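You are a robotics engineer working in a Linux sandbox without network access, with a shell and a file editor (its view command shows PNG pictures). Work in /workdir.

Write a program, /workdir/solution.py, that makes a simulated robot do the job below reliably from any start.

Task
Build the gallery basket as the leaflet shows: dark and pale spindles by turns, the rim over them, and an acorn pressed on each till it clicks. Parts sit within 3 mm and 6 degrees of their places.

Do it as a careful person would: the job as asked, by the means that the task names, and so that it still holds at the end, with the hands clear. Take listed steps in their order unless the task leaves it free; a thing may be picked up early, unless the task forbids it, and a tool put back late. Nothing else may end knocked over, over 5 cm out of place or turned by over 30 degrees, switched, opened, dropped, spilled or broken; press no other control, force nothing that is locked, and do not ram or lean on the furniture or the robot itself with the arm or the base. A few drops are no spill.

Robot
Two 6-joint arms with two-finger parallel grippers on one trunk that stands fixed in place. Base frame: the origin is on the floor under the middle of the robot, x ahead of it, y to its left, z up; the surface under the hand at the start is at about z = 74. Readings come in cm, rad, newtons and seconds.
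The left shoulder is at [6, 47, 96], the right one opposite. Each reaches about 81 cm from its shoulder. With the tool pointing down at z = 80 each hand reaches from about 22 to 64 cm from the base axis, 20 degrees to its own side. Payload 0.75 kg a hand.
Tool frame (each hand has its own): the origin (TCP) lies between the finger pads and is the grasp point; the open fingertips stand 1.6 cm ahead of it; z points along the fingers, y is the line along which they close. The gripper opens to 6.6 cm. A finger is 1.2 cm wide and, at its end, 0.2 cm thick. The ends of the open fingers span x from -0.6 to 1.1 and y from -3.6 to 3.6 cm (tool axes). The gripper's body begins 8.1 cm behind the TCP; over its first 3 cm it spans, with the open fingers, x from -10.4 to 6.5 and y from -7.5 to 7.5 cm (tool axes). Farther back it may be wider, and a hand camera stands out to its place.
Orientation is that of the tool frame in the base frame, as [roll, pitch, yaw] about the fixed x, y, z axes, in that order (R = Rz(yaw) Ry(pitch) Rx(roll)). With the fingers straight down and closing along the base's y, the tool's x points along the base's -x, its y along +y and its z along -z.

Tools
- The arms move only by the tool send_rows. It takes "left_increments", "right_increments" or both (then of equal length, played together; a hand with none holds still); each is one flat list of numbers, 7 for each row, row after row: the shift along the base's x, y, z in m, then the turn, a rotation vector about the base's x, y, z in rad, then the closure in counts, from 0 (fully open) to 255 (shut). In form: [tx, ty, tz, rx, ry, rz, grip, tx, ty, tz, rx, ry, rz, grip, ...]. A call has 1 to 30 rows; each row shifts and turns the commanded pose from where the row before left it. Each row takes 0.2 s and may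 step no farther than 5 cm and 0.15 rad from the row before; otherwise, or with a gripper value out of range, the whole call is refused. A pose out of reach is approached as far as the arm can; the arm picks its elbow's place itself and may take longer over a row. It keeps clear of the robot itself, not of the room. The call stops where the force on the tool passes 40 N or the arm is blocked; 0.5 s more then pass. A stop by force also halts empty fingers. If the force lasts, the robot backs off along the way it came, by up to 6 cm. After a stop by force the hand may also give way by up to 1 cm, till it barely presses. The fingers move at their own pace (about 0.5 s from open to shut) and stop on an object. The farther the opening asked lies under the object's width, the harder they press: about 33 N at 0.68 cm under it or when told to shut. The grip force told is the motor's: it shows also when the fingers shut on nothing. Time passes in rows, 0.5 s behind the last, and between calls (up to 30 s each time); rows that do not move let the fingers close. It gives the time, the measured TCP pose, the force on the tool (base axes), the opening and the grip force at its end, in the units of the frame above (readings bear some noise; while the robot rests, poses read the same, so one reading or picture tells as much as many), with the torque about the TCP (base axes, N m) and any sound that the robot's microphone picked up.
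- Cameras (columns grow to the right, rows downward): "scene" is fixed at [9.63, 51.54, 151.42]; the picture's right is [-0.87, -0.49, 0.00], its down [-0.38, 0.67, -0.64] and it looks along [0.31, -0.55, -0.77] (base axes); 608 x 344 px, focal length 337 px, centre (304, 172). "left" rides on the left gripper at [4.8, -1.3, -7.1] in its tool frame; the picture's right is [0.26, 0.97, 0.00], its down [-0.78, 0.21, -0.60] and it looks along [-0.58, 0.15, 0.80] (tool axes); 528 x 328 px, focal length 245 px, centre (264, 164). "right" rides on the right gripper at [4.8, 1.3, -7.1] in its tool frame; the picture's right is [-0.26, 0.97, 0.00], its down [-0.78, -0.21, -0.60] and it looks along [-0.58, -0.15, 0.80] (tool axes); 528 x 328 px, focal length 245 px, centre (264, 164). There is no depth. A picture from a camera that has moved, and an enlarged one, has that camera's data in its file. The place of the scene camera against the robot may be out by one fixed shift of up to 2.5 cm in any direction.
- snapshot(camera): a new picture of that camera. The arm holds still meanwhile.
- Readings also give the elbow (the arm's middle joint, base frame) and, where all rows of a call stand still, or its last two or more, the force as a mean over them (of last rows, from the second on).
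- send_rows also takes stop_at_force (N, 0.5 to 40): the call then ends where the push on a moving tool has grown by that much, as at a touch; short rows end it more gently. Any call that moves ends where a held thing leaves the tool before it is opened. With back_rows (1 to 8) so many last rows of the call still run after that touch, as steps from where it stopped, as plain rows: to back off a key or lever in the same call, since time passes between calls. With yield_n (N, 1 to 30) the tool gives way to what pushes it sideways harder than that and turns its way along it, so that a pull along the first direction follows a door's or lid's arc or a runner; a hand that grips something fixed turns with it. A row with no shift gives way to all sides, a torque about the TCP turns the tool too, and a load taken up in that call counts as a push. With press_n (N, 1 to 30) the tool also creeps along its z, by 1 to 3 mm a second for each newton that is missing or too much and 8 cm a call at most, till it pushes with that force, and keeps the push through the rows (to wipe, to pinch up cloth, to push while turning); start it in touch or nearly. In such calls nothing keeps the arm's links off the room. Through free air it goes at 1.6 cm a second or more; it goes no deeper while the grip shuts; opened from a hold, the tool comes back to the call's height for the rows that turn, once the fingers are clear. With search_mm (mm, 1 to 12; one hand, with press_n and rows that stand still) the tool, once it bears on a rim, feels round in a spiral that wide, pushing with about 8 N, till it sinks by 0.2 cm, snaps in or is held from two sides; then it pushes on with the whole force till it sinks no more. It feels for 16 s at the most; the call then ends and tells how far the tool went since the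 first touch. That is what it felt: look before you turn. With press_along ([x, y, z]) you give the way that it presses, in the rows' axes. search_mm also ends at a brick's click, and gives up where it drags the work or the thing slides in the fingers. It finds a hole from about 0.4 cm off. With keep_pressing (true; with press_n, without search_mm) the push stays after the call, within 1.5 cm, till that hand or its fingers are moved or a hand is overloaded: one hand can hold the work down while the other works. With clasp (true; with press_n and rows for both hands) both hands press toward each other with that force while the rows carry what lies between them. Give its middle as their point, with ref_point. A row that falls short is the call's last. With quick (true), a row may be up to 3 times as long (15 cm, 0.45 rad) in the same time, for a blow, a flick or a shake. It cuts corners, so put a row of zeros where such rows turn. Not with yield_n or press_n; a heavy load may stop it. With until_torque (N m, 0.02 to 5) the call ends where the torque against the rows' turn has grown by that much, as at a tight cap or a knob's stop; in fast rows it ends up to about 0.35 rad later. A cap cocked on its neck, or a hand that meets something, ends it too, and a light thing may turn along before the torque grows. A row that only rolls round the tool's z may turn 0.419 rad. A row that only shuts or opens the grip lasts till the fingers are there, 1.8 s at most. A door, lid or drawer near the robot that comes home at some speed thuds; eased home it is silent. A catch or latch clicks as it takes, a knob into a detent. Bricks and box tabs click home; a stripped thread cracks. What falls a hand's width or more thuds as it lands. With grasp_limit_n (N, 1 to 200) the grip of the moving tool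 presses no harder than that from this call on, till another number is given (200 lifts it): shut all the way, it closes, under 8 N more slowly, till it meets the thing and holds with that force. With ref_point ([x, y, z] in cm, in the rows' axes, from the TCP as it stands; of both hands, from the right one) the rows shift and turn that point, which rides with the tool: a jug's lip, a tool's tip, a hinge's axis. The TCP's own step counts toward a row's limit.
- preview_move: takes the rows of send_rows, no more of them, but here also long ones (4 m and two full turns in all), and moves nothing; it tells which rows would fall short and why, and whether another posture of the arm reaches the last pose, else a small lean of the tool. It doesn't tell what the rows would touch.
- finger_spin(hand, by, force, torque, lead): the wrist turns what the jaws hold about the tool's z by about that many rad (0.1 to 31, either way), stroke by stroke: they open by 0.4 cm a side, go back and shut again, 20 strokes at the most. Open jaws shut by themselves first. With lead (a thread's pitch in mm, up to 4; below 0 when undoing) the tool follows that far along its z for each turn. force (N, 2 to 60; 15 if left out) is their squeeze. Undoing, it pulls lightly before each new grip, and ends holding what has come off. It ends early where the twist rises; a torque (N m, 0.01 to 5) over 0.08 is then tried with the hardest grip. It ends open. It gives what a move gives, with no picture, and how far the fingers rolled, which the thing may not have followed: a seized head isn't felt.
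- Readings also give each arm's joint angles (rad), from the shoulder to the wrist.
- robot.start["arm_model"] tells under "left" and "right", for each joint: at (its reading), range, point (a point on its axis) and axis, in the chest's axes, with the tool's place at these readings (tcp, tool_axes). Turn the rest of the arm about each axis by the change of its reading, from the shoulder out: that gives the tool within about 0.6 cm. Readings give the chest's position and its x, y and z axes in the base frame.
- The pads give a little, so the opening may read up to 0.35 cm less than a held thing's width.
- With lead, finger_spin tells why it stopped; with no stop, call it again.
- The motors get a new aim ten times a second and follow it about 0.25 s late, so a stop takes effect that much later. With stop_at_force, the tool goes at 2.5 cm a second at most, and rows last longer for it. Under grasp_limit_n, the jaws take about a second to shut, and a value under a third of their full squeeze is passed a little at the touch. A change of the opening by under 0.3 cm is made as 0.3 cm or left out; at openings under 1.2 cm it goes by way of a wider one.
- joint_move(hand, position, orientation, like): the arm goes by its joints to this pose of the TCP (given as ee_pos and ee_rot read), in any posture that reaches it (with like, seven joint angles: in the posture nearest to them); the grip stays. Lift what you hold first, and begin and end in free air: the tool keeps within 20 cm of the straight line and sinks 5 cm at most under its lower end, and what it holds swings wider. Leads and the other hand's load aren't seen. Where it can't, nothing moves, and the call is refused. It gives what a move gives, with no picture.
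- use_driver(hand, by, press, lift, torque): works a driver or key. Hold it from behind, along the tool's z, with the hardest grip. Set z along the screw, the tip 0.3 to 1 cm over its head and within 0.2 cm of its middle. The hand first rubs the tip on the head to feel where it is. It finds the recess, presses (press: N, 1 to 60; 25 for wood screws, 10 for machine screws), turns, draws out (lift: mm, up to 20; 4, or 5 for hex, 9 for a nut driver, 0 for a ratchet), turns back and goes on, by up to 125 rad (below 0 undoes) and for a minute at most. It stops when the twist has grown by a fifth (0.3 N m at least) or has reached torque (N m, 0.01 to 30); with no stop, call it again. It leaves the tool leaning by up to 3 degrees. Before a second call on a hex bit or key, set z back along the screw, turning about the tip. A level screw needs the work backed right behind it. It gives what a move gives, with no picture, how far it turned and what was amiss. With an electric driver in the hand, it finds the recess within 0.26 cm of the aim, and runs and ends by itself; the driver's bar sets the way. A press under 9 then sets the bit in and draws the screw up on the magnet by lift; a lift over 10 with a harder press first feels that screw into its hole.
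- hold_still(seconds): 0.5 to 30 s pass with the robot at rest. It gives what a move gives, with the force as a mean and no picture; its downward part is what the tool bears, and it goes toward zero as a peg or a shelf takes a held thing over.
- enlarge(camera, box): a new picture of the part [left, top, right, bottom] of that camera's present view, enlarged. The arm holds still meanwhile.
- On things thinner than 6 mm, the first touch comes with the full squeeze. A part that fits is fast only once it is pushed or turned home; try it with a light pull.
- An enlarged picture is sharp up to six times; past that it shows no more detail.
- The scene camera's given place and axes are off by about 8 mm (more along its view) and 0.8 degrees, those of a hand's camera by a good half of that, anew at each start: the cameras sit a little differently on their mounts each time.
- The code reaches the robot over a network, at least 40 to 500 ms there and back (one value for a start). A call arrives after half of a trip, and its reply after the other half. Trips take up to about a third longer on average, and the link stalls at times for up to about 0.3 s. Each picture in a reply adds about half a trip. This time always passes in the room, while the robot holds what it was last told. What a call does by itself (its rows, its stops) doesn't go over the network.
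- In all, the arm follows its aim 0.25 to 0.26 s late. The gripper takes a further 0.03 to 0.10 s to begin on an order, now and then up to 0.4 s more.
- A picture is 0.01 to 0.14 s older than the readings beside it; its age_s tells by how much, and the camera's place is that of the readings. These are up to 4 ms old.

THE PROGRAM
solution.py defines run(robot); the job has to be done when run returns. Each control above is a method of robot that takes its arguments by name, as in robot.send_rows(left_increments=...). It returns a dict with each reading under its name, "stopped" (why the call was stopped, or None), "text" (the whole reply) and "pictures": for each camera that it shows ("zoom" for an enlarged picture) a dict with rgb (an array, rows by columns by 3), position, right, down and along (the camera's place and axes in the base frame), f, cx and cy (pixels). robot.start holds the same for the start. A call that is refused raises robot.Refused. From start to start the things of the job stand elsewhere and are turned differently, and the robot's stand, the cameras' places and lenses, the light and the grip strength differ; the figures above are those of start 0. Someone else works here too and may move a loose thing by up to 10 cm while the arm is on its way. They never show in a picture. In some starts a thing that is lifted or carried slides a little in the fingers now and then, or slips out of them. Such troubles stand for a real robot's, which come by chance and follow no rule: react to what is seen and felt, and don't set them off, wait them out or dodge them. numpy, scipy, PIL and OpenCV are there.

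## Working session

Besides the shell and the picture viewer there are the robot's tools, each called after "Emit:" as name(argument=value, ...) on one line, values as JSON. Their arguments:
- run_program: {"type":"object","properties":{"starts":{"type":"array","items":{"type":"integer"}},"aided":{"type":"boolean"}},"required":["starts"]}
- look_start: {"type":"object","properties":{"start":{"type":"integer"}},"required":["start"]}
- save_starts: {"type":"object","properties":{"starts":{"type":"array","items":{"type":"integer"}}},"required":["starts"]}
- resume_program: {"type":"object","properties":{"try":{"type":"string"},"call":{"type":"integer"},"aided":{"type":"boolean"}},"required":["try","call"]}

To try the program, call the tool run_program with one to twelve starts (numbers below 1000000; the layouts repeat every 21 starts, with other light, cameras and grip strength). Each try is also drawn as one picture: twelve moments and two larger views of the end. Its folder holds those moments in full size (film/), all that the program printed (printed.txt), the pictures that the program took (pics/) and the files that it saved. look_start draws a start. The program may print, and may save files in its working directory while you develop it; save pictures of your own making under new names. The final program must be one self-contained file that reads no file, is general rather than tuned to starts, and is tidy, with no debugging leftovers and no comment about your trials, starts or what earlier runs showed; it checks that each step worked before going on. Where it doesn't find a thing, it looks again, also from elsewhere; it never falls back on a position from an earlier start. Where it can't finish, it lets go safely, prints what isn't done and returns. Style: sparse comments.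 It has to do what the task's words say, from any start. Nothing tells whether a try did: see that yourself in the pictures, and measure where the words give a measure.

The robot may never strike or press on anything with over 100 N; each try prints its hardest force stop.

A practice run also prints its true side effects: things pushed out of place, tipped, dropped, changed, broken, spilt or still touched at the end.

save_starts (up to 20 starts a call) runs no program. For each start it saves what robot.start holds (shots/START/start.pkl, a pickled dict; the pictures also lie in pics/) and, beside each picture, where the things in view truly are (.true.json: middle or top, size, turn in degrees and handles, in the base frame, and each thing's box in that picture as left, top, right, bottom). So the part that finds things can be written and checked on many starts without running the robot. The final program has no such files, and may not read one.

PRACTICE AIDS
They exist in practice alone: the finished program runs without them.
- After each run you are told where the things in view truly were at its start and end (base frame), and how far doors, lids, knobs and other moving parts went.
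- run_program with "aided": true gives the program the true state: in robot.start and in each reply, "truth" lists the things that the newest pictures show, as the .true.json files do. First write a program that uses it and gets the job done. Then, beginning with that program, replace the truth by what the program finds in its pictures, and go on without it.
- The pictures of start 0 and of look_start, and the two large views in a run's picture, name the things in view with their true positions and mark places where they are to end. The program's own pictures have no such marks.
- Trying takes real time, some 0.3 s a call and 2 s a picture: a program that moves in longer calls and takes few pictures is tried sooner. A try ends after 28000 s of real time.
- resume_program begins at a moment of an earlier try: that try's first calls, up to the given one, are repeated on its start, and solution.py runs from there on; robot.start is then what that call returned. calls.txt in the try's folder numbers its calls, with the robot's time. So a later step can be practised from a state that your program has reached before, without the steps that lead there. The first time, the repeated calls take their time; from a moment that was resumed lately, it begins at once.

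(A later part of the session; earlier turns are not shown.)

```bash
cd /workdir && cat src/30_arm.py src/35_room.py
```

```text
OPEN = 6.6
PLATFORM_FRONT, PLATFORM_TOP = 17.0, 83.0

# Doubt about an arm's errors: joint zeros, sag of four joints, base shift, camera shift and camera turn.
ERROR_SPREAD = np.r_[0.03, 0.02, 0.02, 0.03, 0.03, 0.05, 0.005, 0.005, 0.006, 0.006, 0.1, 0.1, 0.3,
                     0.4, 0.4, 0.9, 0.007, 0.007, 0.007]
JOINT_PLAY = np.array([0.004, 0.014, 0.01, 0.003, 0.005, 0.003])
JOINT_STIFFNESS = np.array([4300, 26000, 22000, 1000, 3700, 1000])  # N cm per rad


def hand_points(opening):
    """Points on the hand's hull in the tool frame."""
    points = []
    for z in np.arange(1.6, -6.7, -0.8):
        x0, x1, y0, y1 = (np.interp(-z, -FINGER[:, 0], FINGER[:, k]) for k in (1, 2, 3, 4))
        points += [(x, side * (opening / 2 + y), z) for x in np.linspace(x0, x1, 3) for y in (y0, y1) for side in (1, -1)]
    points += [(x, y, z) for x in (-2.5, 0, 2.5) for y in np.linspace(-7.6, 7.6, 11) for z in (-8, -11)]
    points += [(x, y, z) for x, z in ((4.2, -8), (5.6, -7.1), (6.6, -8.5)) for y in (-3, -1, 1, 3)]
    points += [(x, y, z) for x, z in ((-4.5, -11), (-6.5, -10.8), (-8.7, -9.5), (-10.8, -11.8)) for y in (-4, -2, 0, 2, 4)]
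    return np.vstack([points] + [circle(4.0, z, 10) for z in (-14, -18, -22)])


OPEN_HAND = hand_points(OPEN)


def closure(width):
    return int(round(255 * np.clip(1 - width / OPEN, 0, 1)))


class Arm:
    """One arm. Poses given to it are true poses; it corrects them for its estimated errors."""

    def __init__(self, robot, side):
        self.robot, self.side, self.reply = robot, side, robot.start
        self.sign = 1 if side == "left" else -1
        self.chain = Chain(robot.start, side)
        self.base = self.chain.shoulder
        self.mount = inv(read_pose(robot.start, side)) @ camera_pose(robot.start["pictures"][side])
        self.lens = robot.start["pictures"][side]
        self.errors = np.zeros(len(ERROR_SPREAD))
        self.q = self.chain.ik(read_pose(robot.start, side), np.zeros(6))
        self.aim, self.slack, self.grip, self.casts = self.q.copy(), JOINT_PLAY / 2, 0, []
        self.load, self.hold, self.width, self.parked = None, None, 0.0, False
        self.clicks = self.knocks = self.tries = 0

    def sag(self, q):
        T, axes, points = self.chain.fk(q, True)
        lever = (axes * np.cross(T[:3, 3] - 10 * T[:3, 2] - points, -UP)).sum(1)
        return lever[1:5] / (50, 30, 10, 10)

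    def bent(self, q):
        return self.errors[:6] + np.r_[0, self.errors[6:10] * self.sag(q), 0]

    def tool(self, q=None):
        q = self.q if q is None else q
        return shifted(self.chain.fk(q + self.bent(q)), self.errors[10:13])

    def tip(self):
        return apply(self.tool(), TIP)

    def burden(self):
        return apply(self.hold, self.load.hull()) if self.load else None

    def true_mount(self):
        return self.mount @ pose(self.errors[13:16], rot(self.errors[16:19]))

    def camera(self, q):
        """The camera's pose and how it changes with the errors."""
        tool = self.tool(q)
        T = tool @ self.true_mount()
        J = self.chain.jacobian(q + self.bent(q), T[:3, 3] - self.errors[10:13])
        return T, np.hstack([J, J[:, 1:5] * self.sag(q), np.eye(6)[:, :3], np.kron(np.eye(2), (tool @ self.mount)[:3, :3])])

    def solve(self, T, near=None):
        q = self.chain.ik(shifted(T, -self.errors[10:13]), self.q if near is None else near)
        return q - self.bent(q)

    def posture(self, T):
        return self.solve(T, np.zeros(6))

    def comfort(self, T):
        """Positive where a pose is within easy reach and off the robot's platform."""
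        q = self.posture(T)
        hull = apply(self.chain.fk(q), OPEN_HAND)
        off = np.maximum(hull[:, 0] - PLATFORM_FRONT, hull[:, 2] - PLATFORM_TOP).min()
        return min(self.chain.comfort(q), 0.12 * (off - 1.5))

    def outward(self, p):
        return heading(np.asarray(p)[:2] - self.base[:2])

    @property
    def opening(self):
        return self.reply[self.side + "_grip_width"]

    @property
    def force(self):
        return np.array(self.reply.get(self.side + "_mean force", self.reply[self.side + "_wrist_force"]))

    def play(self, aims, rest=0, **options):
        """Sends the command through these postures."""
        rows, before = [], self.chain.fk(self.aim)
        for aim in aims:
            after = self.chain.fk(aim)
            d = between(before, after)
            n = int(max(np.linalg.norm(d[:3]) / 4.9, np.linalg.norm(d[3:]) / 0.149)) + 1
            rows += [[*(d[:3] / (100 * n)), *(d[3:] / n), self.grip]] * n
            before = after
        rows += [[0] * 6 + [self.grip]] * rest
        goal = aims[-1] if len(aims) else self.aim
        for first in range(0, len(rows), 30):
            increments = [float(v) for row in rows[first:first + 30] for v in row]
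            self.reply = self.robot.send_rows(**{self.side + "_increments": increments}, **options)
            heard = str(self.reply.get("heard"))
            self.clicks += heard.count("snap") + heard.count("click") - heard.count("pop")
            self.knocks += "force" in str(self.reply["stopped"])
            short = any("out of reach" in key for key in self.reply)
            if self.reply["stopped"] or short:
                break
        q = self.chain.ik(read_pose(self.reply, self.side), self.q if self.reply["stopped"] else goal)
        if self.reply["stopped"] or short:
            goal = q + short * np.sign(q - self.q) * self.play_band(q) / 2
        self.slack = np.clip(self.slack - (goal - self.aim) + (q - self.q), 0, self.play_band(q))
        self.q, self.aim, self.parked = q, goal.copy(), False
        if self.reply["stopped"] or short:
            raise Trouble("the %s arm did not get through: %s" % (self.side, self.reply["stopped"] or "out of reach"))

    def play_band(self, q):
        """How far each joint's command can reverse before friction lets the joint follow."""
        return JOINT_PLAY + np.eye(6)[1] * 0.022 * self.sag(q)[0]

    def follow(self, postures, **options):
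        """Moves through postures, carrying the present lag along and taking up the joints' play."""
        start, slack, last, aims = self.q, self.slack, self.q, []
        for q in postures:
            moved = abs(q - last) > JOINT_PLAY / 4
            slack, last = np.where(moved, (q < last) * self.play_band(q), slack), np.where(moved, q, last)
            aims.append(self.aim + self.slack + q - start - slack)
            aims[-1][2] = max(aims[-1][2], 0.05)
        self.play(aims, **options)
        self.slack = np.where(np.ptp([start] + postures, axis=0) > 0.15, slack, self.slack)

    def line(self, T, pace=3.0, **options):
        here = self.tool()
        d = between(here, T)
        n = int(max(np.linalg.norm(d[:3]) / pace, np.linalg.norm(d[3:]) / 0.12)) + 1
        postures = [self.q]
        for k in range(n):
            postures.append(self.solve(nudge(here, d * (k + 1) / n), postures[-1]))
        self.follow(postures[1:], **options)

    def rise(self, height, pace=3.0):
        self.line(shifted(self.tool(), UP * height), pace)

    def swing(self, q, **options):
        """Moves by the joints, easing in and out."""
        path = [self.chain.fk(self.q + (q - self.q) * u) for u in np.linspace(0, 1, 9)]
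        steps = abs(np.array([between(a, b) for a, b in zip(path, path[1:])]))
        n = int(1.25 * 8 * max(np.linalg.norm(steps[:, :3], axis=1).max() / 4.5,
                               np.linalg.norm(steps[:, 3:], axis=1).max() / 0.14)) + 1
        speed = np.minimum(np.minimum(np.arange(n) + 0.7, n - np.arange(n) - 0.3), 2.0)
        self.follow([self.q + (q - self.q) * u for u in np.cumsum(speed) / speed.sum()], **options)

    def creep(self, twist, point, **options):
        """A small step of a point that rides with the tool, if need be without reversing the shoulder."""
        here = self.tool()
        step = self.solve(nudge(here @ pose(point), twist) @ pose(-point)) - self.solve(here)
        if abs(step[1]) < 0.014 and abs(self.slack[1] - (step[1] < 0) * self.play_band(self.q)[1]) > 0.01:
            J = self.chain.jacobian(self.q + self.bent(self.q), apply(here, point) - self.errors[10:13])
            other = np.linalg.lstsq(J * (1, 0, 1, 1, 1, 1), twist, rcond=None)[0]
            step = other if np.linalg.norm(J @ other - twist) < 0.025 else step
        self.follow([self.q + step], **options)
        if self.force[2] > 22:
            raise Trouble("the %s hand bears on something" % self.side)

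    def settle(self, T, point=TIP, within=0.1, height=0.2, lean=0.025, tries=6):
        """Creeps onto a pose until a point that rides with the tool is in place."""
        for tried in range(tries + 1):
            shift, turn = apply(T, point) - apply(self.tool(), point), between(self.tool(), T)[3:]
            level, upright = abs(shift[2]) < height, np.linalg.norm(turn) < lean
            good = np.hypot(*shift[:2]) < within and level and upright
            log('    settle', -shift, turn)
            if good or tried == tries:
                return good
            if np.linalg.norm(shift) > 4:
                raise Trouble("the %s hand did not get to its place" % self.side)
            self.creep(np.r_[shift * (0.8, 0.8, 0.9 * (not level)), turn * (0.3 if upright else 0.9)], point)

    def lower(self, T, point, give=0.5):
        """Comes down onto a pose in short steps, or until blocked; returns the height left."""
        goal, lag, lead = apply(T, point), 0.0, self.aim - self.q
        off = apply(self.tool(), point) - goal
        while off[2] > 0.08 and lag < give:
            aim = max(off[2] - min(0.3, give + 0.1 - lag), -0.1)
            self.creep(np.r_[-0.8 * off[:2], aim - off[2], 0, 0, 0], point, rest=1)
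            off = apply(self.tool(), point) - goal
            lag = max(lag + off[2] - aim, 0)
            log('   lower', off, 'lag %.2f' % lag, 'F', self.force)
        if lag > 0.25:
            self.play([self.q + lead])
        return off[2]

    def push(self, force):
        """The change of the joints' command that presses the fingertips with this force."""
        return force @ self.chain.jacobian(self.q, self.tip())[:3] / JOINT_STIFFNESS

    def press(self, forces, slip, then=None):
        """Presses down with these forces in turn, till it clicks or the fingers slip; may then open to a width."""
        before, start, clicks = self.aim, self.tip(), self.clicks
        taut, out, back = before + self.slack * (0, 0.8, 0.8, 0, 0, 0), toward(self.outward(start)), 0.0
        # A hand that sinks is drawn toward the shoulder, so the push leans away from it.
        way = self.tool()[:3, 2] * (0.35, 0.35, 0) - UP
        for force in forces:
            self.play([taut + self.push(force * way + 4 * back * out)], rest=2)
            log('  push', force, self.tip() - start, self.force, self.opening)
            back += (start - self.tip()) @ out
            if self.clicks != clicks or max(gap(self.tip(), start), start[2] - self.tip()[2]) > slip:
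                break
        self.grip = closure(then) if then else self.grip
        self.play([before])

    def wiggle(self, force, radius):
        """Circles a little under a light push, by the two joints that have the least play."""
        before = self.aim
        swing = JOINT_PLAY[[0, 4]] / 2 + radius / np.array([gap(self.tip(), self.base), self.chain.hand + 5])
        turns = np.arange(12) * np.pi / 3
        pushing = before + self.push(-force * UP)
        self.play([pushing + (swing[0] * np.cos(a), 0, 0, 0, -swing[1] * np.sin(a), 0) for a in turns] + [before])

    def fingers(self, width):
        self.grip = closure(width)
        self.play([], rest=1)

    def look(self, around=None, margin=0.6):
        """A picture from the hand, enlarged to frame the given points."""
        box = None
        if around is not None:
            C = apply(inv(self.tool() @ self.true_mount()), around)
            size = np.array(self.lens["rgb"].shape[1::-1], float)
            uv = (self.lens["cx"], self.lens["cy"]) + self.lens["f"] * C[:, :2] / np.maximum(C[:, 2:], 1)
            scale = self.lens["f"] / max(C[:, 2].mean(), 1)
            low, high = np.clip(uv.min(0) - margin * scale, 0, size), np.clip(uv.max(0) + margin * scale, 0, size)
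            half = size / 2 * max(((high - low) / size).max(), scale / 45, 0.2)
            middle = np.clip((low + high) / 2, half, size - half)
            if half[0] < 0.45 * size[0]:
                box = [int(round(v)) for v in (*(middle - half), *(middle + half))]
        if box:
            picture = self.robot.enlarge(camera=self.side, box=box)["pictures"]["zoom"]
        else:
            picture = self.robot.snapshot(camera=self.side)["pictures"][self.side]
        view = View(picture, self.tool() @ self.true_mount(), self.tool(), self.opening)
        if not box:
            tone = tones(view.rgb[::4, ::4]).reshape(-1, 3)
            table = tone[likeness("table", tone) > 0.9]
            if len(table) > 1000:
                self.casts.append(np.median(table, 0) - TABLE_TONE)
        view.arm, view.q, view.cast = self, self.q, np.median(self.casts or [np.zeros(3)], 0)
        return view

    def viewpoint(self, target, R, distance, high=0.25):
        """The tool pose with these axes that shows the target above the fingertips."""
        mount = self.true_mount()
        return pose(target - R @ (mount[:3, 3] + distance * unit(mount[:3, 2] - high * mount[:3, 1])), R)


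class Calibration:
    """Estimates both arms' errors from sightings of the dish and the rim on the table."""

    def __init__(self, arms):
        self.arms, self.sightings, self.places, self.cost = arms, [], [], 0.0

    def add(self, view, fit, place=None):
        """Takes in a sighting of a known place, else of a new one; returns that place."""
        turn = np.kron(np.eye(2), view.T[:3, :3].T)
        doubt = turn @ fit.doubt @ turn.T + np.diag([0.03] * 3 + [0.002] * 3) ** 2
        seen = (view.arm, view.q, inv(view.T) @ fit.T, np.linalg.cholesky(np.linalg.inv(doubt)).T)
        errors, places = [arm.errors for arm in self.arms], self.places
        for where in ([] if place is None else [place]) + [len(places)]:
            self.places = places + [np.r_[fit.T[:2, 3], heading(fit.T[:3, 0])]] * (where == len(places))
            cost = self.solve(self.sightings + [seen + (where,)])
            if cost < self.cost + 45:
                self.sightings.append(seen + (where,))
                self.cost = cost
                return where
            for arm, old in zip(self.arms, errors):
                arm.errors = old
        self.places = places
        return place

    def solve(self, sightings):
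        n = len(ERROR_SPREAD)
        for _ in range(4):
            size = 2 * n + 3 * len(self.places)
            rows = [np.eye(size)[:2 * n] / np.tile(ERROR_SPREAD, 2)[:, None]]
            misses = [-arm.errors / ERROR_SPREAD for arm in self.arms]
            for arm, q, relative, weight, place in sightings:
                camera, J = arm.camera(q)
                seen, (x, y, yaw) = camera @ relative, self.places[place]
                yaw = heading(seen[:3, 0]) + wrap(yaw - heading(seen[:3, 0]), np.pi / 4)
                J[:3] += np.cross(J[3:].T, seen[:3, 3] - camera[:3, 3]).T
                row, first = np.zeros((6, size)), n * self.arms.index(arm)
                row[:, first:first + n] = J
                row[[0, 1, 5], 2 * n + 3 * place + np.arange(3)] = -1
                weight = weight @ np.kron(np.eye(2), camera[:3, :3].T)
                rows.append(weight @ row)
                misses.append(weight @ between(seen, on_table(x, y, yaw)))
            A, b = np.vstack(rows), np.concatenate(misses)
            step = np.linalg.solve(A.T @ A + 1e-9 * np.eye(size), A.T @ b)
            for k, arm in enumerate(self.arms):
                arm.errors = arm.errors + step[k * n:(k + 1) * n]
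            self.places = [place + d for place, d in zip(self.places, step[2 * n:].reshape(-1, 3))]
        return ((A @ step - b) ** 2).sum()

    def where(self, place):
        return on_table(*self.places[place])


def posts_at(P, radius, height):
    """Obstacles are upright cylinders: x, y, radius and top."""
    P = np.atleast_2d(P)
    return np.c_[P[:, :2], np.full(len(P), radius), np.broadcast_to(TABLE + height, len(P))]


def clearances(points, posts, most=5.0):
    """Each point's distance from the nearest post."""
    flat = points.reshape(-1, 3)
    low, high, span = flat.min(0) - most, flat.max(0) + most, posts[:, 2:3]
    posts = posts[((posts[:, :2] + span > low[:2]) & (posts[:, :2] - span < high[:2])).all(1) & (posts[:, 3] > low[2])]
    beside = np.hypot(points[..., :1] - posts[:, 0], points[..., 1:2] - posts[:, 1]) - posts[:, 2]
    over = points[..., 2:] - posts[:, 3]
    return np.where(np.minimum(beside, over) > 0, np.hypot(beside, over), np.maximum(beside, over)).min(-1, initial=most)


def pinch(point, R, depth):
    """The tool pose that has the point between its pads, this far behind the fingertips."""
    return tip_pose(point + R[:, 2] * depth, R)


def levelled(T, droop=0.0):
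    return lying(apply(T, UP * CUP), heading(T[:3, 2]), CUP, droop)


def spins(n):
    return [pose(R=rot(UP * k * 2 * np.pi / n)) for k in range(n)]


class Part:
    """A part of the basket; its frame has the origin at its foot and z along its axis."""

    def __init__(self, kind, T):
        self.kind, self.T, self.seat, self.snags, self.lost = kind, T, None, 0, False
        self.profile = {"acorn": ACORN, "dish": DISH, "rim": RIM}.get(kind, SPINDLE)
        self.length, self.radius = self.profile[:, 1].max(), self.profile[:, 0].max()
        self.round, self.tenon = kind in ("dish", "rim"), (TENON + 0.1) * (self.profile is SPINDLE)
        self.spins, self.holes, self.failed = spins(8 if self.round else 36), list(range(8)), []

    @property
    def upright(self):
        return self.T[2, 2] > 0.9

    @property
    def middle(self):
        return apply(self.T, UP * self.length * 0.42)

    def hull(self):
        if self.round:
            return circle(self.radius, 0.0, 32)
        return np.linspace(0, self.length, int(self.length) + 2)[:, None] * UP

    def posts(self):
        if self.round:
            ring = apply(self.T, circle(self.radius - 1.25, self.length, 32))
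            ring = posts_at(ring, 1.3, ring[:, 2] - TABLE)
            return np.vstack([ring, posts_at(self.T[:3, 3], 7.0, DISH_FLOOR)]) if self.kind == "dish" else ring
        P = apply(self.T, self.hull())
        if self.kind != "acorn" and self.upright:
            return np.vstack([posts_at(P[5], 0.85, P[0, 2] + COLLAR - TABLE), posts_at(P[-1], 0.4, P[-1, 2] - TABLE)])
        return posts_at(P, 0.95, P[:, 2] - TABLE + 0.9 * (not self.upright))

    def grips(self, rough=False):
        """Tool poses in the part's frame, each with the width between the fingers; rough ones take an acorn askew."""
        if self.round:
            wall = toward(np.pi / 8) * HOLE_CIRCLE + UP * 0.6
            return [(pinch(wall, hand_axes(np.pi / 8 + side, 0), 0.35), RIM_OUT - RIM_IN) for side in (np.pi / 2, -np.pi / 2)]
        height, width = (CUP, 1.88) if self.kind == "acorn" else (8.5, 0.78)
        if self.upright:
            return [(pinch(UP * height, hand_axes(0, lean), 0.47 - 0.3 * abs(lean) if self.kind == "acorn" else 0.8), width)
                    for lean in np.arange(-0.2, 0.71, 0.1)]
        grips = [(pinch(UP * height, hand_axes(0, side * (np.pi / 2 - lean)), 0.3 if abs(lean) > 0.5 else 0.5), width)
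                 for side in (1, -1) for lean in (0.9, 0.8, 0.7, 0.5, 0.25, 0, -0.25, -0.5, -0.7, -0.85)]
        if self.kind == "acorn":
            grips += [(pinch(UP * 1.21, np.array([side * Y, side * UP, X]).T, 0.4), self.length) for side in (1, -1)]
            grips += [(pinch(UP, rot(X * skew) @ hand_axes(0, side * np.pi / 2 + lean), 0.3), 2.05)
                      for skew in (-0.7, -0.35, 0.35, 0.7) for side in (1, -1) for lean in (-0.8, -0.7, 0.7, 0.8) if rough]
        return grips

    def edges(self, eye, step, low=-1.0, high=99.0):
        if self.round:
            return round_model(self.kind, self.holes if self.seat is None else ())(eye, step)
        P, N = outline(self.profile, eye, step)
        keep = (P[:, 2] > low) & (P[:, 2] < high)
        return [(P[keep], N[keep], self.kind)]

    def fit(self, views, T, spread, reach, pivot=None, axes=np.eye(3), **span):
        """Fits the part from the guess T, turning it about a point of its own."""
        pivot = UP * self.length * 0.42 if pivot is None else pivot
        fit = Fit(views, lambda eye, step: [(P - pivot, N, kind) for P, N, kind in self.edges(eye + pivot, step, **span)],
                  T @ pose(pivot), spread, reach, axes)
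        fit.T = fit.T @ pose(-pivot)
        return fit

    def rest_fit(self, view, T, shift):
        """Fits the part where it stands or lies at rest."""
        if self.round:
            T = T if T[2, 3] > TABLE + 3 else pose(T[:3, 3], rot(UP * heading(T[:3, 0])))
            return self.fit([view], T, [shift, shift, 0.2, 0.01, 0.01, 0.05], shift)
        if T[2, 2] > 0.9:
            return self.fit([view], T, [shift, shift, 0.1, 0.02, 0.02, 1e-3], shift, low=self.tenon - 0.05)
        across = unit(np.cross(UP, T[:3, 2]))
        spread, axes = [shift, shift, 0.15, 1e-3, 0.05, 0.25], np.array([T[:3, 2], across, np.cross(T[:3, 2], across)]).T
        if self.kind != "acorn":
            return self.fit([view], T, spread, shift, axes=axes)
        # An acorn may have tipped onto its nose; it is handled as if it lay level, and rocks upright when it is stood up.
        fits = [self.fit([view], levelled(T, droop), spread, shift, axes=axes) for droop in (0, 0.25)]
        for fit in fits:
            fit.droop = fit.T[2, 2]  #dev
            fit.share, fit.T = fit.share + 0.3 * min(fit.T[2, 2], 0), levelled(fit.T)
        return max(fits, key=lambda fit: fit.share)


class Room:
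    """The table's edges and what stands on it besides the parts of the basket."""

    def __init__(self, views, racks, parts):
        grid = table_grid(1.0)
        x, y = grid[..., 0], grid[..., 1]
        free = np.max([view.sees(grid, margin=0.3) * view.colour("table", grid) for view in views], 0) > 0.8
        self.front, self.left = x[free.mean(1) > 0.4].min(), y[:, free.mean(0) > 0.4].max()
        table = (x > self.front) & (y < self.left)
        height, known = np.zeros(x.shape), clearances(grid, np.vstack([part.posts() for part in parts])) < 1.5
        for rack in racks:
            along = unit(rack[-1] - rack[0])
            offset = abs((grid - rack.mean(0)) @ np.array([along, np.cross(UP, along)]).T) - (9.6, 2.2)
            height[offset.max(-1) < 0] = RACK_TOP
            known |= offset.max(-1) < 1.7
        other = ndimage.binary_opening(table & ~free & ~known, np.ones((2, 2)))
        # Leaflets are tent cards that lean back from their lower edge.
        paper = ndimage.binary_opening(other & (consensus(views, "paper", grid) > 0.4), np.ones((2, 5)))
        foot = np.where(ndimage.binary_propagation(paper, mask=ndimage.binary_opening(other, np.ones((4, 4)))), x, 99).min(0)
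        tent = (x >= foot) * np.minimum(1.75 * (x - ndimage.minimum_filter1d(foot, 7) + 1), 27)
        height = np.maximum(height, np.where(tent > 0, tent, other * (1 + 3 * ndimage.distance_transform_edt(other))))
        # Where another kit begins on the right, parts too small to be seen may lie about.
        foreign = other & (ndimage.distance_transform_edt(tent == 0) > 6) & (y < min(part.T[1, 3] for part in parts) - 8)
        height = np.maximum(height, 3.0 * (table & (y < y[foreign].max(initial=-99) + 2)))
        self.posts = posts_at(grid[height > 0], 0.7, height[height > 0])
```

```bash
cd /workdir && cat src/40_hands.py
```

```text
BOLD = 0.4  # The share of the usual safety margins that is kept where there is no other way.
RANK_COST = 0.2
ASIDE = (0, 0.5, -0.5)  # Repeated looks at a thing come from these sides in turn.


class Bench:
    """What is known about the table, and how to look at, take and put down parts on it."""

    def __init__(self, robot):
        self.arms = self.left, self.right = Arm(robot, "left"), Arm(robot, "right")
        self.room = self.dish = self.astray = None
        self.parts = []

    @property
    def free(self):
        return [arm for arm in self.arms if not arm.load]

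    def lose(self, part, message):
        """Strikes a part off the map, so that it will be looked for."""
        part.lost, part.seat = True, part.seat if part.round else None
        if not part.round:
            self.parts.remove(part)
            self.astray = part.kind
        for arm in self.arms:
            if arm.load is part:
                arm.load = None
        raise Trouble(message % part.kind)

    def posts(self, *without):
        return np.vstack([self.room.posts] + [part.posts() for part in self.parts if part not in without])

    def leeway(self, T, posts, opening, load=None, care=1.0):
        """Room to spare round a hand at this pose; the farther from the fingertips, the more is kept back."""
        points = hand_points(opening)
        kept = np.clip(0.15 + 0.12 * (TIP[2] - points[:, 2]), 0, 1.1)
        if load is not None:
            points, kept = np.vstack([points, load]), np.r_[kept, np.full(len(load), 0.9)]
        points = apply(T, points)
        platform = np.maximum(points[:, 0] - PLATFORM_FRONT, points[:, 2] - PLATFORM_TOP)
        return (np.min([clearances(points, posts), platform, points[:, 2] - TABLE + 0.45 * care * (kept < 0.3)], 0)
                - kept * care).min()

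    def travel(self, arm, T, **options):
        """Goes to a pose by the joints, as high over things as is needed."""
        for other in self.arms:
            if other is not arm and not other.parked:
                self.park(other)
        self.cross(arm, T, **options)

    def cross(self, arm, T, **options):
        start, goal, up = arm.q, arm.posture(T), np.zeros(6)
        if self.room:
            posts, load = self.posts(arm.load), arm.burden()
            ends = [self.leeway(arm.tool(q), posts, arm.opening, load) for q in (start, goal)]
            shares = np.linspace(0, 1, 17)[1:-1]
            wanted = np.minimum(1.8, np.minimum(ends[0] + 12 * shares, ends[1] + 12 * (1 - shares)) - 0.3)
            while up[1] > -0.5 and not all(
                    self.leeway(arm.tool(start + up + (goal - start) * u), posts, arm.opening, load) > least
                    for u, least in zip(shares, wanted)):
                up[1] -= 0.04
        if up[1]:
            arm.swing(start + up)
            arm.swing(goal + up)
        arm.swing(goal, **options)

    def park(self, arm):
        self.cross(arm, pose(arm.base * (1, 1, 0) + (27, 0, TABLE + 35), hand_axes(-arm.sign * np.pi / 2, 0)))
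        arm.parked = True

    def lookout(self, arm, target, distance, turn=0.0, tilt=-0.3, roll=0.0, lowest=16):
        """A pose near the one asked for from which the arm sees the target."""
        posts = self.posts(arm.load) if self.room else None
        for k in range(25):
            R = hand_axes(arm.outward(target) + turn * 0.97 ** k, tilt + 0.05 * k) @ rot(UP * roll)
            for more in range(0, 20, 2):
                T = arm.viewpoint(target, R, distance + more, 0.2)
                if T[2, 3] > TABLE + lowest and (posts is None or self.leeway(T, posts, OPEN, arm.burden()) > 2):
                    if arm.comfort(T) > 0.24:
                        return T
                    break
        return None

    def peer(self, target, distance, lowest=6, aside=0.0):
        """Brings the nearer hand's camera to look at a point, with nothing in between if it can."""
        posts, found = self.posts(), []
        for arm in self.free:
            for turn in (0, 0.6, -0.6, 1.2, -1.2):
                T = self.lookout(arm, target, distance, turn + aside, lowest=lowest) if gap(target, arm.base) < 78 else None
                if T is not None:
                    ray = unit((T @ arm.true_mount())[:3, 3] - target)
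                    hidden = clearances(target + ray * np.arange(4, 16)[:, None], posts).min() < 1.2
                    found.append((2 * hidden + 0.01 * gap(target, arm.base) + 0.1 * abs(turn) - ray[2], arm, T))
                    if not hidden:
                        break
        if not found:
            raise Trouble("a part lies out of reach")
        _, arm, T = min(found, key=lambda option: option[0])
        if arm.grip:
            arm.fingers(OPEN)
        self.travel(arm, T, rest=1)
        return arm

    def close_up(self, arm, part, T, margin):
        """A picture of a part that is about at T."""
        view = arm.look(None if part.round else apply(T, part.hull()), margin)
        view.dish = self.dish.middle
        return view

    def refit(self, part, view, shift):
        """Updates a resting part from a close picture."""
        fit = part.rest_fit(view, part.T, shift)
        if fit.share < 0.5:
            others = [part.rest_fit(view, shifted(part.T, offset), shift) for offset in circle(0.8 * shift, 0, 6)]
            fit = next((other for other in others if other.share > 0.7), fit)
        log('  refit', part.kind, between(part.T, fit.T), 'share %.2f n %d droop %.2f' % (fit.share, fit.count, getattr(fit, 'droop', 0)))
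        if fit.share < 0.5 or fit.count < 25:
            self.lose(part, "the %s part is not where it was")
        part.T = fit.T

    def examine(self, part):
        """Looks at an acorn or a fallen spindle from close by and finds how it lies."""
        arm = self.peer(part.middle, 19, aside=ASIDE[part.snags // 2 % 3])
        view = self.close_up(arm, part, part.T, 3.0)
        patch = part.middle + np.dstack([*np.mgrid[-2.5:2.6:0.1, -2.5:2.6:0.1], np.zeros((51, 51))])
        blobs = peaks(ndimage.gaussian_filter(view.colour(part.kind, patch), 6), patch, 2.0, 0.35)
        if not blobs:
            self.lose(part, "the %s part is not where it was")
        if part.kind == "acorn":
            middle = min(blobs, key=lambda blob: gap(blob[0], part.middle))[0]
            guesses = [pose(middle - UP * 0.94)] + [lying(middle, yaw, 1.0) for yaw in np.arange(0, 6.28, np.pi / 6)]
        else:
            middle, yaw = apply(part.T, UP * part.length / 2), heading(part.T[:3, 2])
            guesses = [lying(middle + toward(yaw) * slide, yaw + turn, part.length / 2)
                       for turn in (0, np.pi) for slide in np.arange(-1.5, 1.6, 0.5)]
        fits = [part.rest_fit(view, T, 0.4) for T in guesses]
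        log('  examine', np.array([fit.share for fit in fits]))
        part.T = max(fits, key=lambda fit: fit.share).T
        self.refit(part, view, 0.4)

    def easiest(self, arm, T, grip, turns, posts, opening, care=1.0):
        """The cost and the tool pose of the easiest turn about its axis to grip a part that is at T."""
        options = []
        for turn in turns:
            tool = T @ turn @ grip
            if tool[2, 2] < -0.55 and abs(tool[2, 1]) < 0.4:
                q = arm.posture(tool)
                comfort = min(arm.comfort(shifted(tool, way)) for way in (0, UP * 3, unit(UP - tool[:3, 2]) * 4.5))
                if comfort > 0.08 * (care - 1):
                    options.append((1 + tool[2, 2] + 6 * tool[2, 1] ** 2 + 0.04 * abs(q[5]) + 0.1 * abs(q[3])
                                    + 1.5 * max(0.25 - comfort, 0) + 0.3 * max(0.9 - q[2], 0), tool))
        best = (np.inf, None)
        for cost, tool in sorted(options, key=lambda option: option[0]):
            if cost > best[0]:
                break
            leeway = self.leeway(tool, posts, opening, care=care)
            if leeway > 0 and cost + max(0.5 - leeway, 0) < best[0]:
                best = (cost + max(0.5 - leeway, 0), tool)
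        return best

    def choose(self, arm, part, grip, goals, posts, opening, care):
        """The cost, the tool pose and the goal that suit this grip best, the first goals being preferred."""
        best = (np.inf, None, None)
        for rank, goal in enumerate(goals):
            if RANK_COST * rank < best[0]:
                cost, tool = self.easiest(arm, goal, grip, part.spins, posts, opening, care)
                if cost + RANK_COST * rank < best[0]:
                    best = (cost + RANK_COST * rank, tool, goal)
        return best

    def plan(self, part, goals, care=1.0):
        """The easiest way to take a part to one of the poses that goals(arm) gives: arm, grip, width and goal."""
        posts, takes, best = self.posts(part), [], (4.0 if care == 1 else np.inf, None)
        for arm in self.free:
            if gap(part.T[:3, 3], arm.base) < 80:
                for grip, width in part.grips(care < 1 and part.snags > 2):
                    cost, tool = self.easiest(arm, part.T, grip, part.spins, posts, width + 1.4, care)
                    if tool is not None:
                        cost += 2 * sum(hand is arm and way @ tool[:3, 2] > 0.99 for hand, way in part.failed)
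                        takes.append((cost, arm, tool, width))
        known = {}
        for cost, arm, tool, width in sorted(takes, key=lambda take: take[0]):
            if cost > best[0]:
                break
            grip = inv(part.T) @ tool
            if arm not in known:
                known[arm] = goals(arm)
            more, _, goal = self.choose(arm, part, grip, known[arm], posts, width + 1.4, care)
            if cost + more < best[0]:
                best = (cost + more, (arm, grip, width, goal))
        log('plan', part.kind, part.T[:3, 3], part.T[:3, 2], 'cost %.2f' % best[0], best[1] and (best[1][0].side, (part.T @ best[1][1])[:3, 2], best[1][3][:3, 3]))
        return best[1]

    def straddle(self, arm, part, grip, width, near=False):
        """Brings the open fingers round a part, looking at it on the way."""
        def at(distance):
            T = part.T @ grip
            tips = apply(T, hand_points(width + 1.4))[:, 2].min() - TABLE
            return shifted(T, unit(UP - T[:3, 2]) * distance + UP * max(0.08 - tips, 0))

        def check(shift):
            self.refit(part, self.close_up(arm, part, part.T, 1.5), shift)
            if arm.comfort(at(0)) < -0.1:
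                raise Trouble("a part lies out of reach")

        over = 2.0 if part.round or part.kind == "acorn" else 2.5
        if not near:
            arm.fingers(min(width + 3.0, OPEN))
            self.travel(arm, at(over + 2.5), rest=1)
            arm.settle(at(over + 2.5), within=1.5, height=1.5, lean=0.15, tries=2)
            check(0.8)
        arm.line(at(over + 0.2), 1.0)
        arm.settle(at(over), within=0.25, height=0.4, lean=0.04)
        check(0.3)
        arm.fingers(width + 1.4)
        arm.line(at(0.8), 0.7)
        arm.settle(at(0.5), within=0.2, height=0.3, tries=2)
        arm.settle(at(0.03), within=0.15, height=0.13, tries=5)
        log('  at grip', between(at(0), arm.tool()))

    def take(self, arm, part, grip, width):
        """Picks a part up and checks by the fingers' opening that they hold it as meant."""
        part.failed.append((arm, (part.T @ grip)[:3, 2]))
        for near in (False, True, True):
            self.straddle(arm, part, grip, width, near)
            arm.grip = 255
            arm.play([], rest=4)
            log('  gripped', arm.opening)
            if -0.4 < arm.opening - width < 0.15:
                break
            arm.fingers(width + 1.4)
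        else:
            raise Trouble("the fingers did not close on the part as expected")
        arm.load, arm.hold, arm.width, arm.tries, part.failed = part, inv(arm.tool()) @ part.T, arm.opening, 0, []
        arm.hold[1, 3] -= apply(arm.hold @ grip, TIP)[1]
        arm.rise(3.5, 0.6)

    def remoteness(self, p):
        return min(gap(p, arm.base) for arm in self.arms)

    def sweep(self, acorn):
        """Slides an acorn at the edge of one arm's reach toward the other arm, between open fingers; tells if it could."""
        posts, options = self.posts(acorn), []
        for arm, lean, turn, length, depth in product(
                self.free, (0.6, 0.7, 0.8, 0.9, 1.0), (0, 0.2, -0.2, 0.4, -0.4), (3, -3, 5, -5), (0.6, 0.3, 0)):
            T = pinch(acorn.middle, hand_axes(arm.outward(acorn.middle) + turn, lean), depth)
            way = T[:3, 1] * length
            path = [shifted(T, UP * 0.15 + way * u) for u in (0, 0.5, 1)]
            comfort = min(arm.comfort(step) for step in path + [shifted(T, UP * 3)])
            gain = self.remoteness(acorn.middle) - self.remoteness(acorn.middle + way)
            if comfort > -0.09 and gain > 0 and clearances(acorn.middle + way, posts) > 2.5 \
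                    and all(self.leeway(step, posts, 3.2, care=BOLD) > 0 for step in path):
                options.append((0.1 * gain + 3 * min(comfort, 0.15) - 0.3 * lean + depth, arm, T, way))
        log('sweep', len(options))
        if options:
            _, arm, T, way = max(options, key=lambda option: option[0])
            log('  sweep', arm.side, T[:3, 2], way, arm.comfort(T))
            self.straddle(arm, acorn, inv(acorn.T) @ T, 1.8)
            arm.line(shifted(arm.tool(), way), 0.4)
            arm.fingers(4.0)
            arm.rise(3.5, 0.7)
            acorn.T = shifted(acorn.T, 0.85 * way)
        return bool(options)

    def check_grip(self, arm):
        if arm.opening < 0.6 * arm.width - 0.1:
            self.lose(arm.load, "the %s part slipped out of the fingers")

    def feel(self, arm):
        """Finds how the part sits in the fingers now."""
        part = arm.load
        self.check_grip(arm)
        T, axes = arm.tool() @ arm.hold, arm.tool()[:3, :3]
        pivot = apply(inv(arm.hold), TIP - UP * 0.5)
        view, fits = self.close_up(arm, part, T, 2.0), []
        slips = [(0, turn) for turn in (0, 0.1, -0.1, 0.22, -0.22, 0.36, -0.36, 0.55, -0.55)]
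        for slide, turn in slips + [(slide, turn) for slide in (-0.7, 0.5) for turn in (0, 0.15, -0.15) if part.round]:
            guess = nudge(T @ pose(pivot), np.r_[axes[:, 2] * slide, axes[:, 1] * turn]) @ pose(-pivot)
            fits.append(part.fit([view], guess, [0.2, 0.1, 0.2, 0.04, 0.1, 0.03], 0.6, pivot, axes))
            if fits[-1].share > 0.75:
                break
        fit = max(fits, key=lambda fit: fit.share - 0.3 * np.linalg.norm(fit.T[:3, 2] - T[:3, 2]))
        log('  in hand', between(arm.hold, inv(arm.tool()) @ fit.T), 'shares', np.array([fit.share for fit in fits]), fit.count)
        if fit.share < 0.45:
            raise Trouble("the part in the fingers is not to be seen")
        arm.hold = inv(arm.tool()) @ fit.T

    def holding_at(self, arm, goal):
        """The tool pose nearest to the present one that has the held part at the goal, whatever its turn."""
        T = arm.tool() @ arm.hold
        R = turn_onto(T[:3, 2], goal[:3, 2]) @ T[:3, :3]
        if arm.load.round:
            R = rot(UP * wrap(heading(goal[:3, 0]) - heading(R[:, 0]), np.pi / 4)) @ R
        return pose(goal[:3, 3], R) @ inv(arm.hold)

    def carry(self, arm, goals, height):
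        """Brings the held part to this height over the goal that suits the grip best; returns that goal, if any."""
        self.check_grip(arm)
        part, posts = arm.load, self.posts(arm.load)
        for care in (1.0, BOLD):
            _, tool, goal = self.choose(arm, part, inv(arm.hold), goals, posts, arm.width + 0.8, care)
            if goal is not None:
                self.travel(arm, shifted(tool, UP * height), rest=1)
                self.check_grip(arm)
                return goal
        return None

    def release(self, arm, T):
        part, arm.load = arm.load, None
        part.T = T
        arm.fingers(arm.width + 1.3)
        arm.rise(3.5, 0.7)

    def set_down(self, arm, goals):
        """Sets the held part down in one of these poses that suits the grip; tells whether one did."""
        goal = self.carry(arm, goals, 2.5)
        if goal is not None:
            T = self.holding_at(arm, goal)
            # The part may have slid down in the fingers, so the table is felt for from well above.
            arm.line(shifted(T, UP * 1.4), 0.7)
            arm.settle(shifted(T, UP * 1.2), within=0.3, height=0.35, tries=2)
            arm.lower(shifted(T, UP * 0.03), arm.hold[:3, 3], 0.3)
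            self.release(arm, arm.tool() @ arm.hold)
        return goal is not None

    def enter(self, arm, aim, mouth):
        """Starts the held part into its place, which aim() finds; mouth is the height at which it first can touch."""
        clicks = arm.clicks
        for _ in range(6):
            goal = aim()
            self.feel(arm)
            T, foot = self.holding_at(arm, goal), arm.hold[:3, 3]
            if arm.comfort(T) < -0.12:
                raise Trouble("the part cannot be put in its place as it is held")
            # A blocked hand creeps away from the shoulder, so it starts a little short of the middle.
            inside = shifted(T, UP * (mouth - 0.6) - 0.07 * toward(arm.outward(T[:3, 3])))
            arm.line(shifted(inside, UP * 1.5), 0.7)
            arm.settle(shifted(inside, UP), foot, within=0.09)
            log('  hover', apply(arm.tool(), foot) - goal[:3, 3] - UP * mouth)
            left = arm.lower(inside, foot, 0.4)
            if left > 0.2:
                arm.wiggle(3, 0.2)
                log('   lower', apply(arm.tool(), foot) - apply(inside, foot), 'wiggled')
                left = arm.lower(inside, foot, 0.3)
            if left < 0.2 and gap(apply(arm.tool(), foot), goal[:3, 3]) < 0.5 or arm.clicks > clicks:
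                log('  entered', _)
                return T, goal
            log('  missed')
            arm.rise(2.4, 0.7)
        raise Trouble("the part would not go into its place")
```

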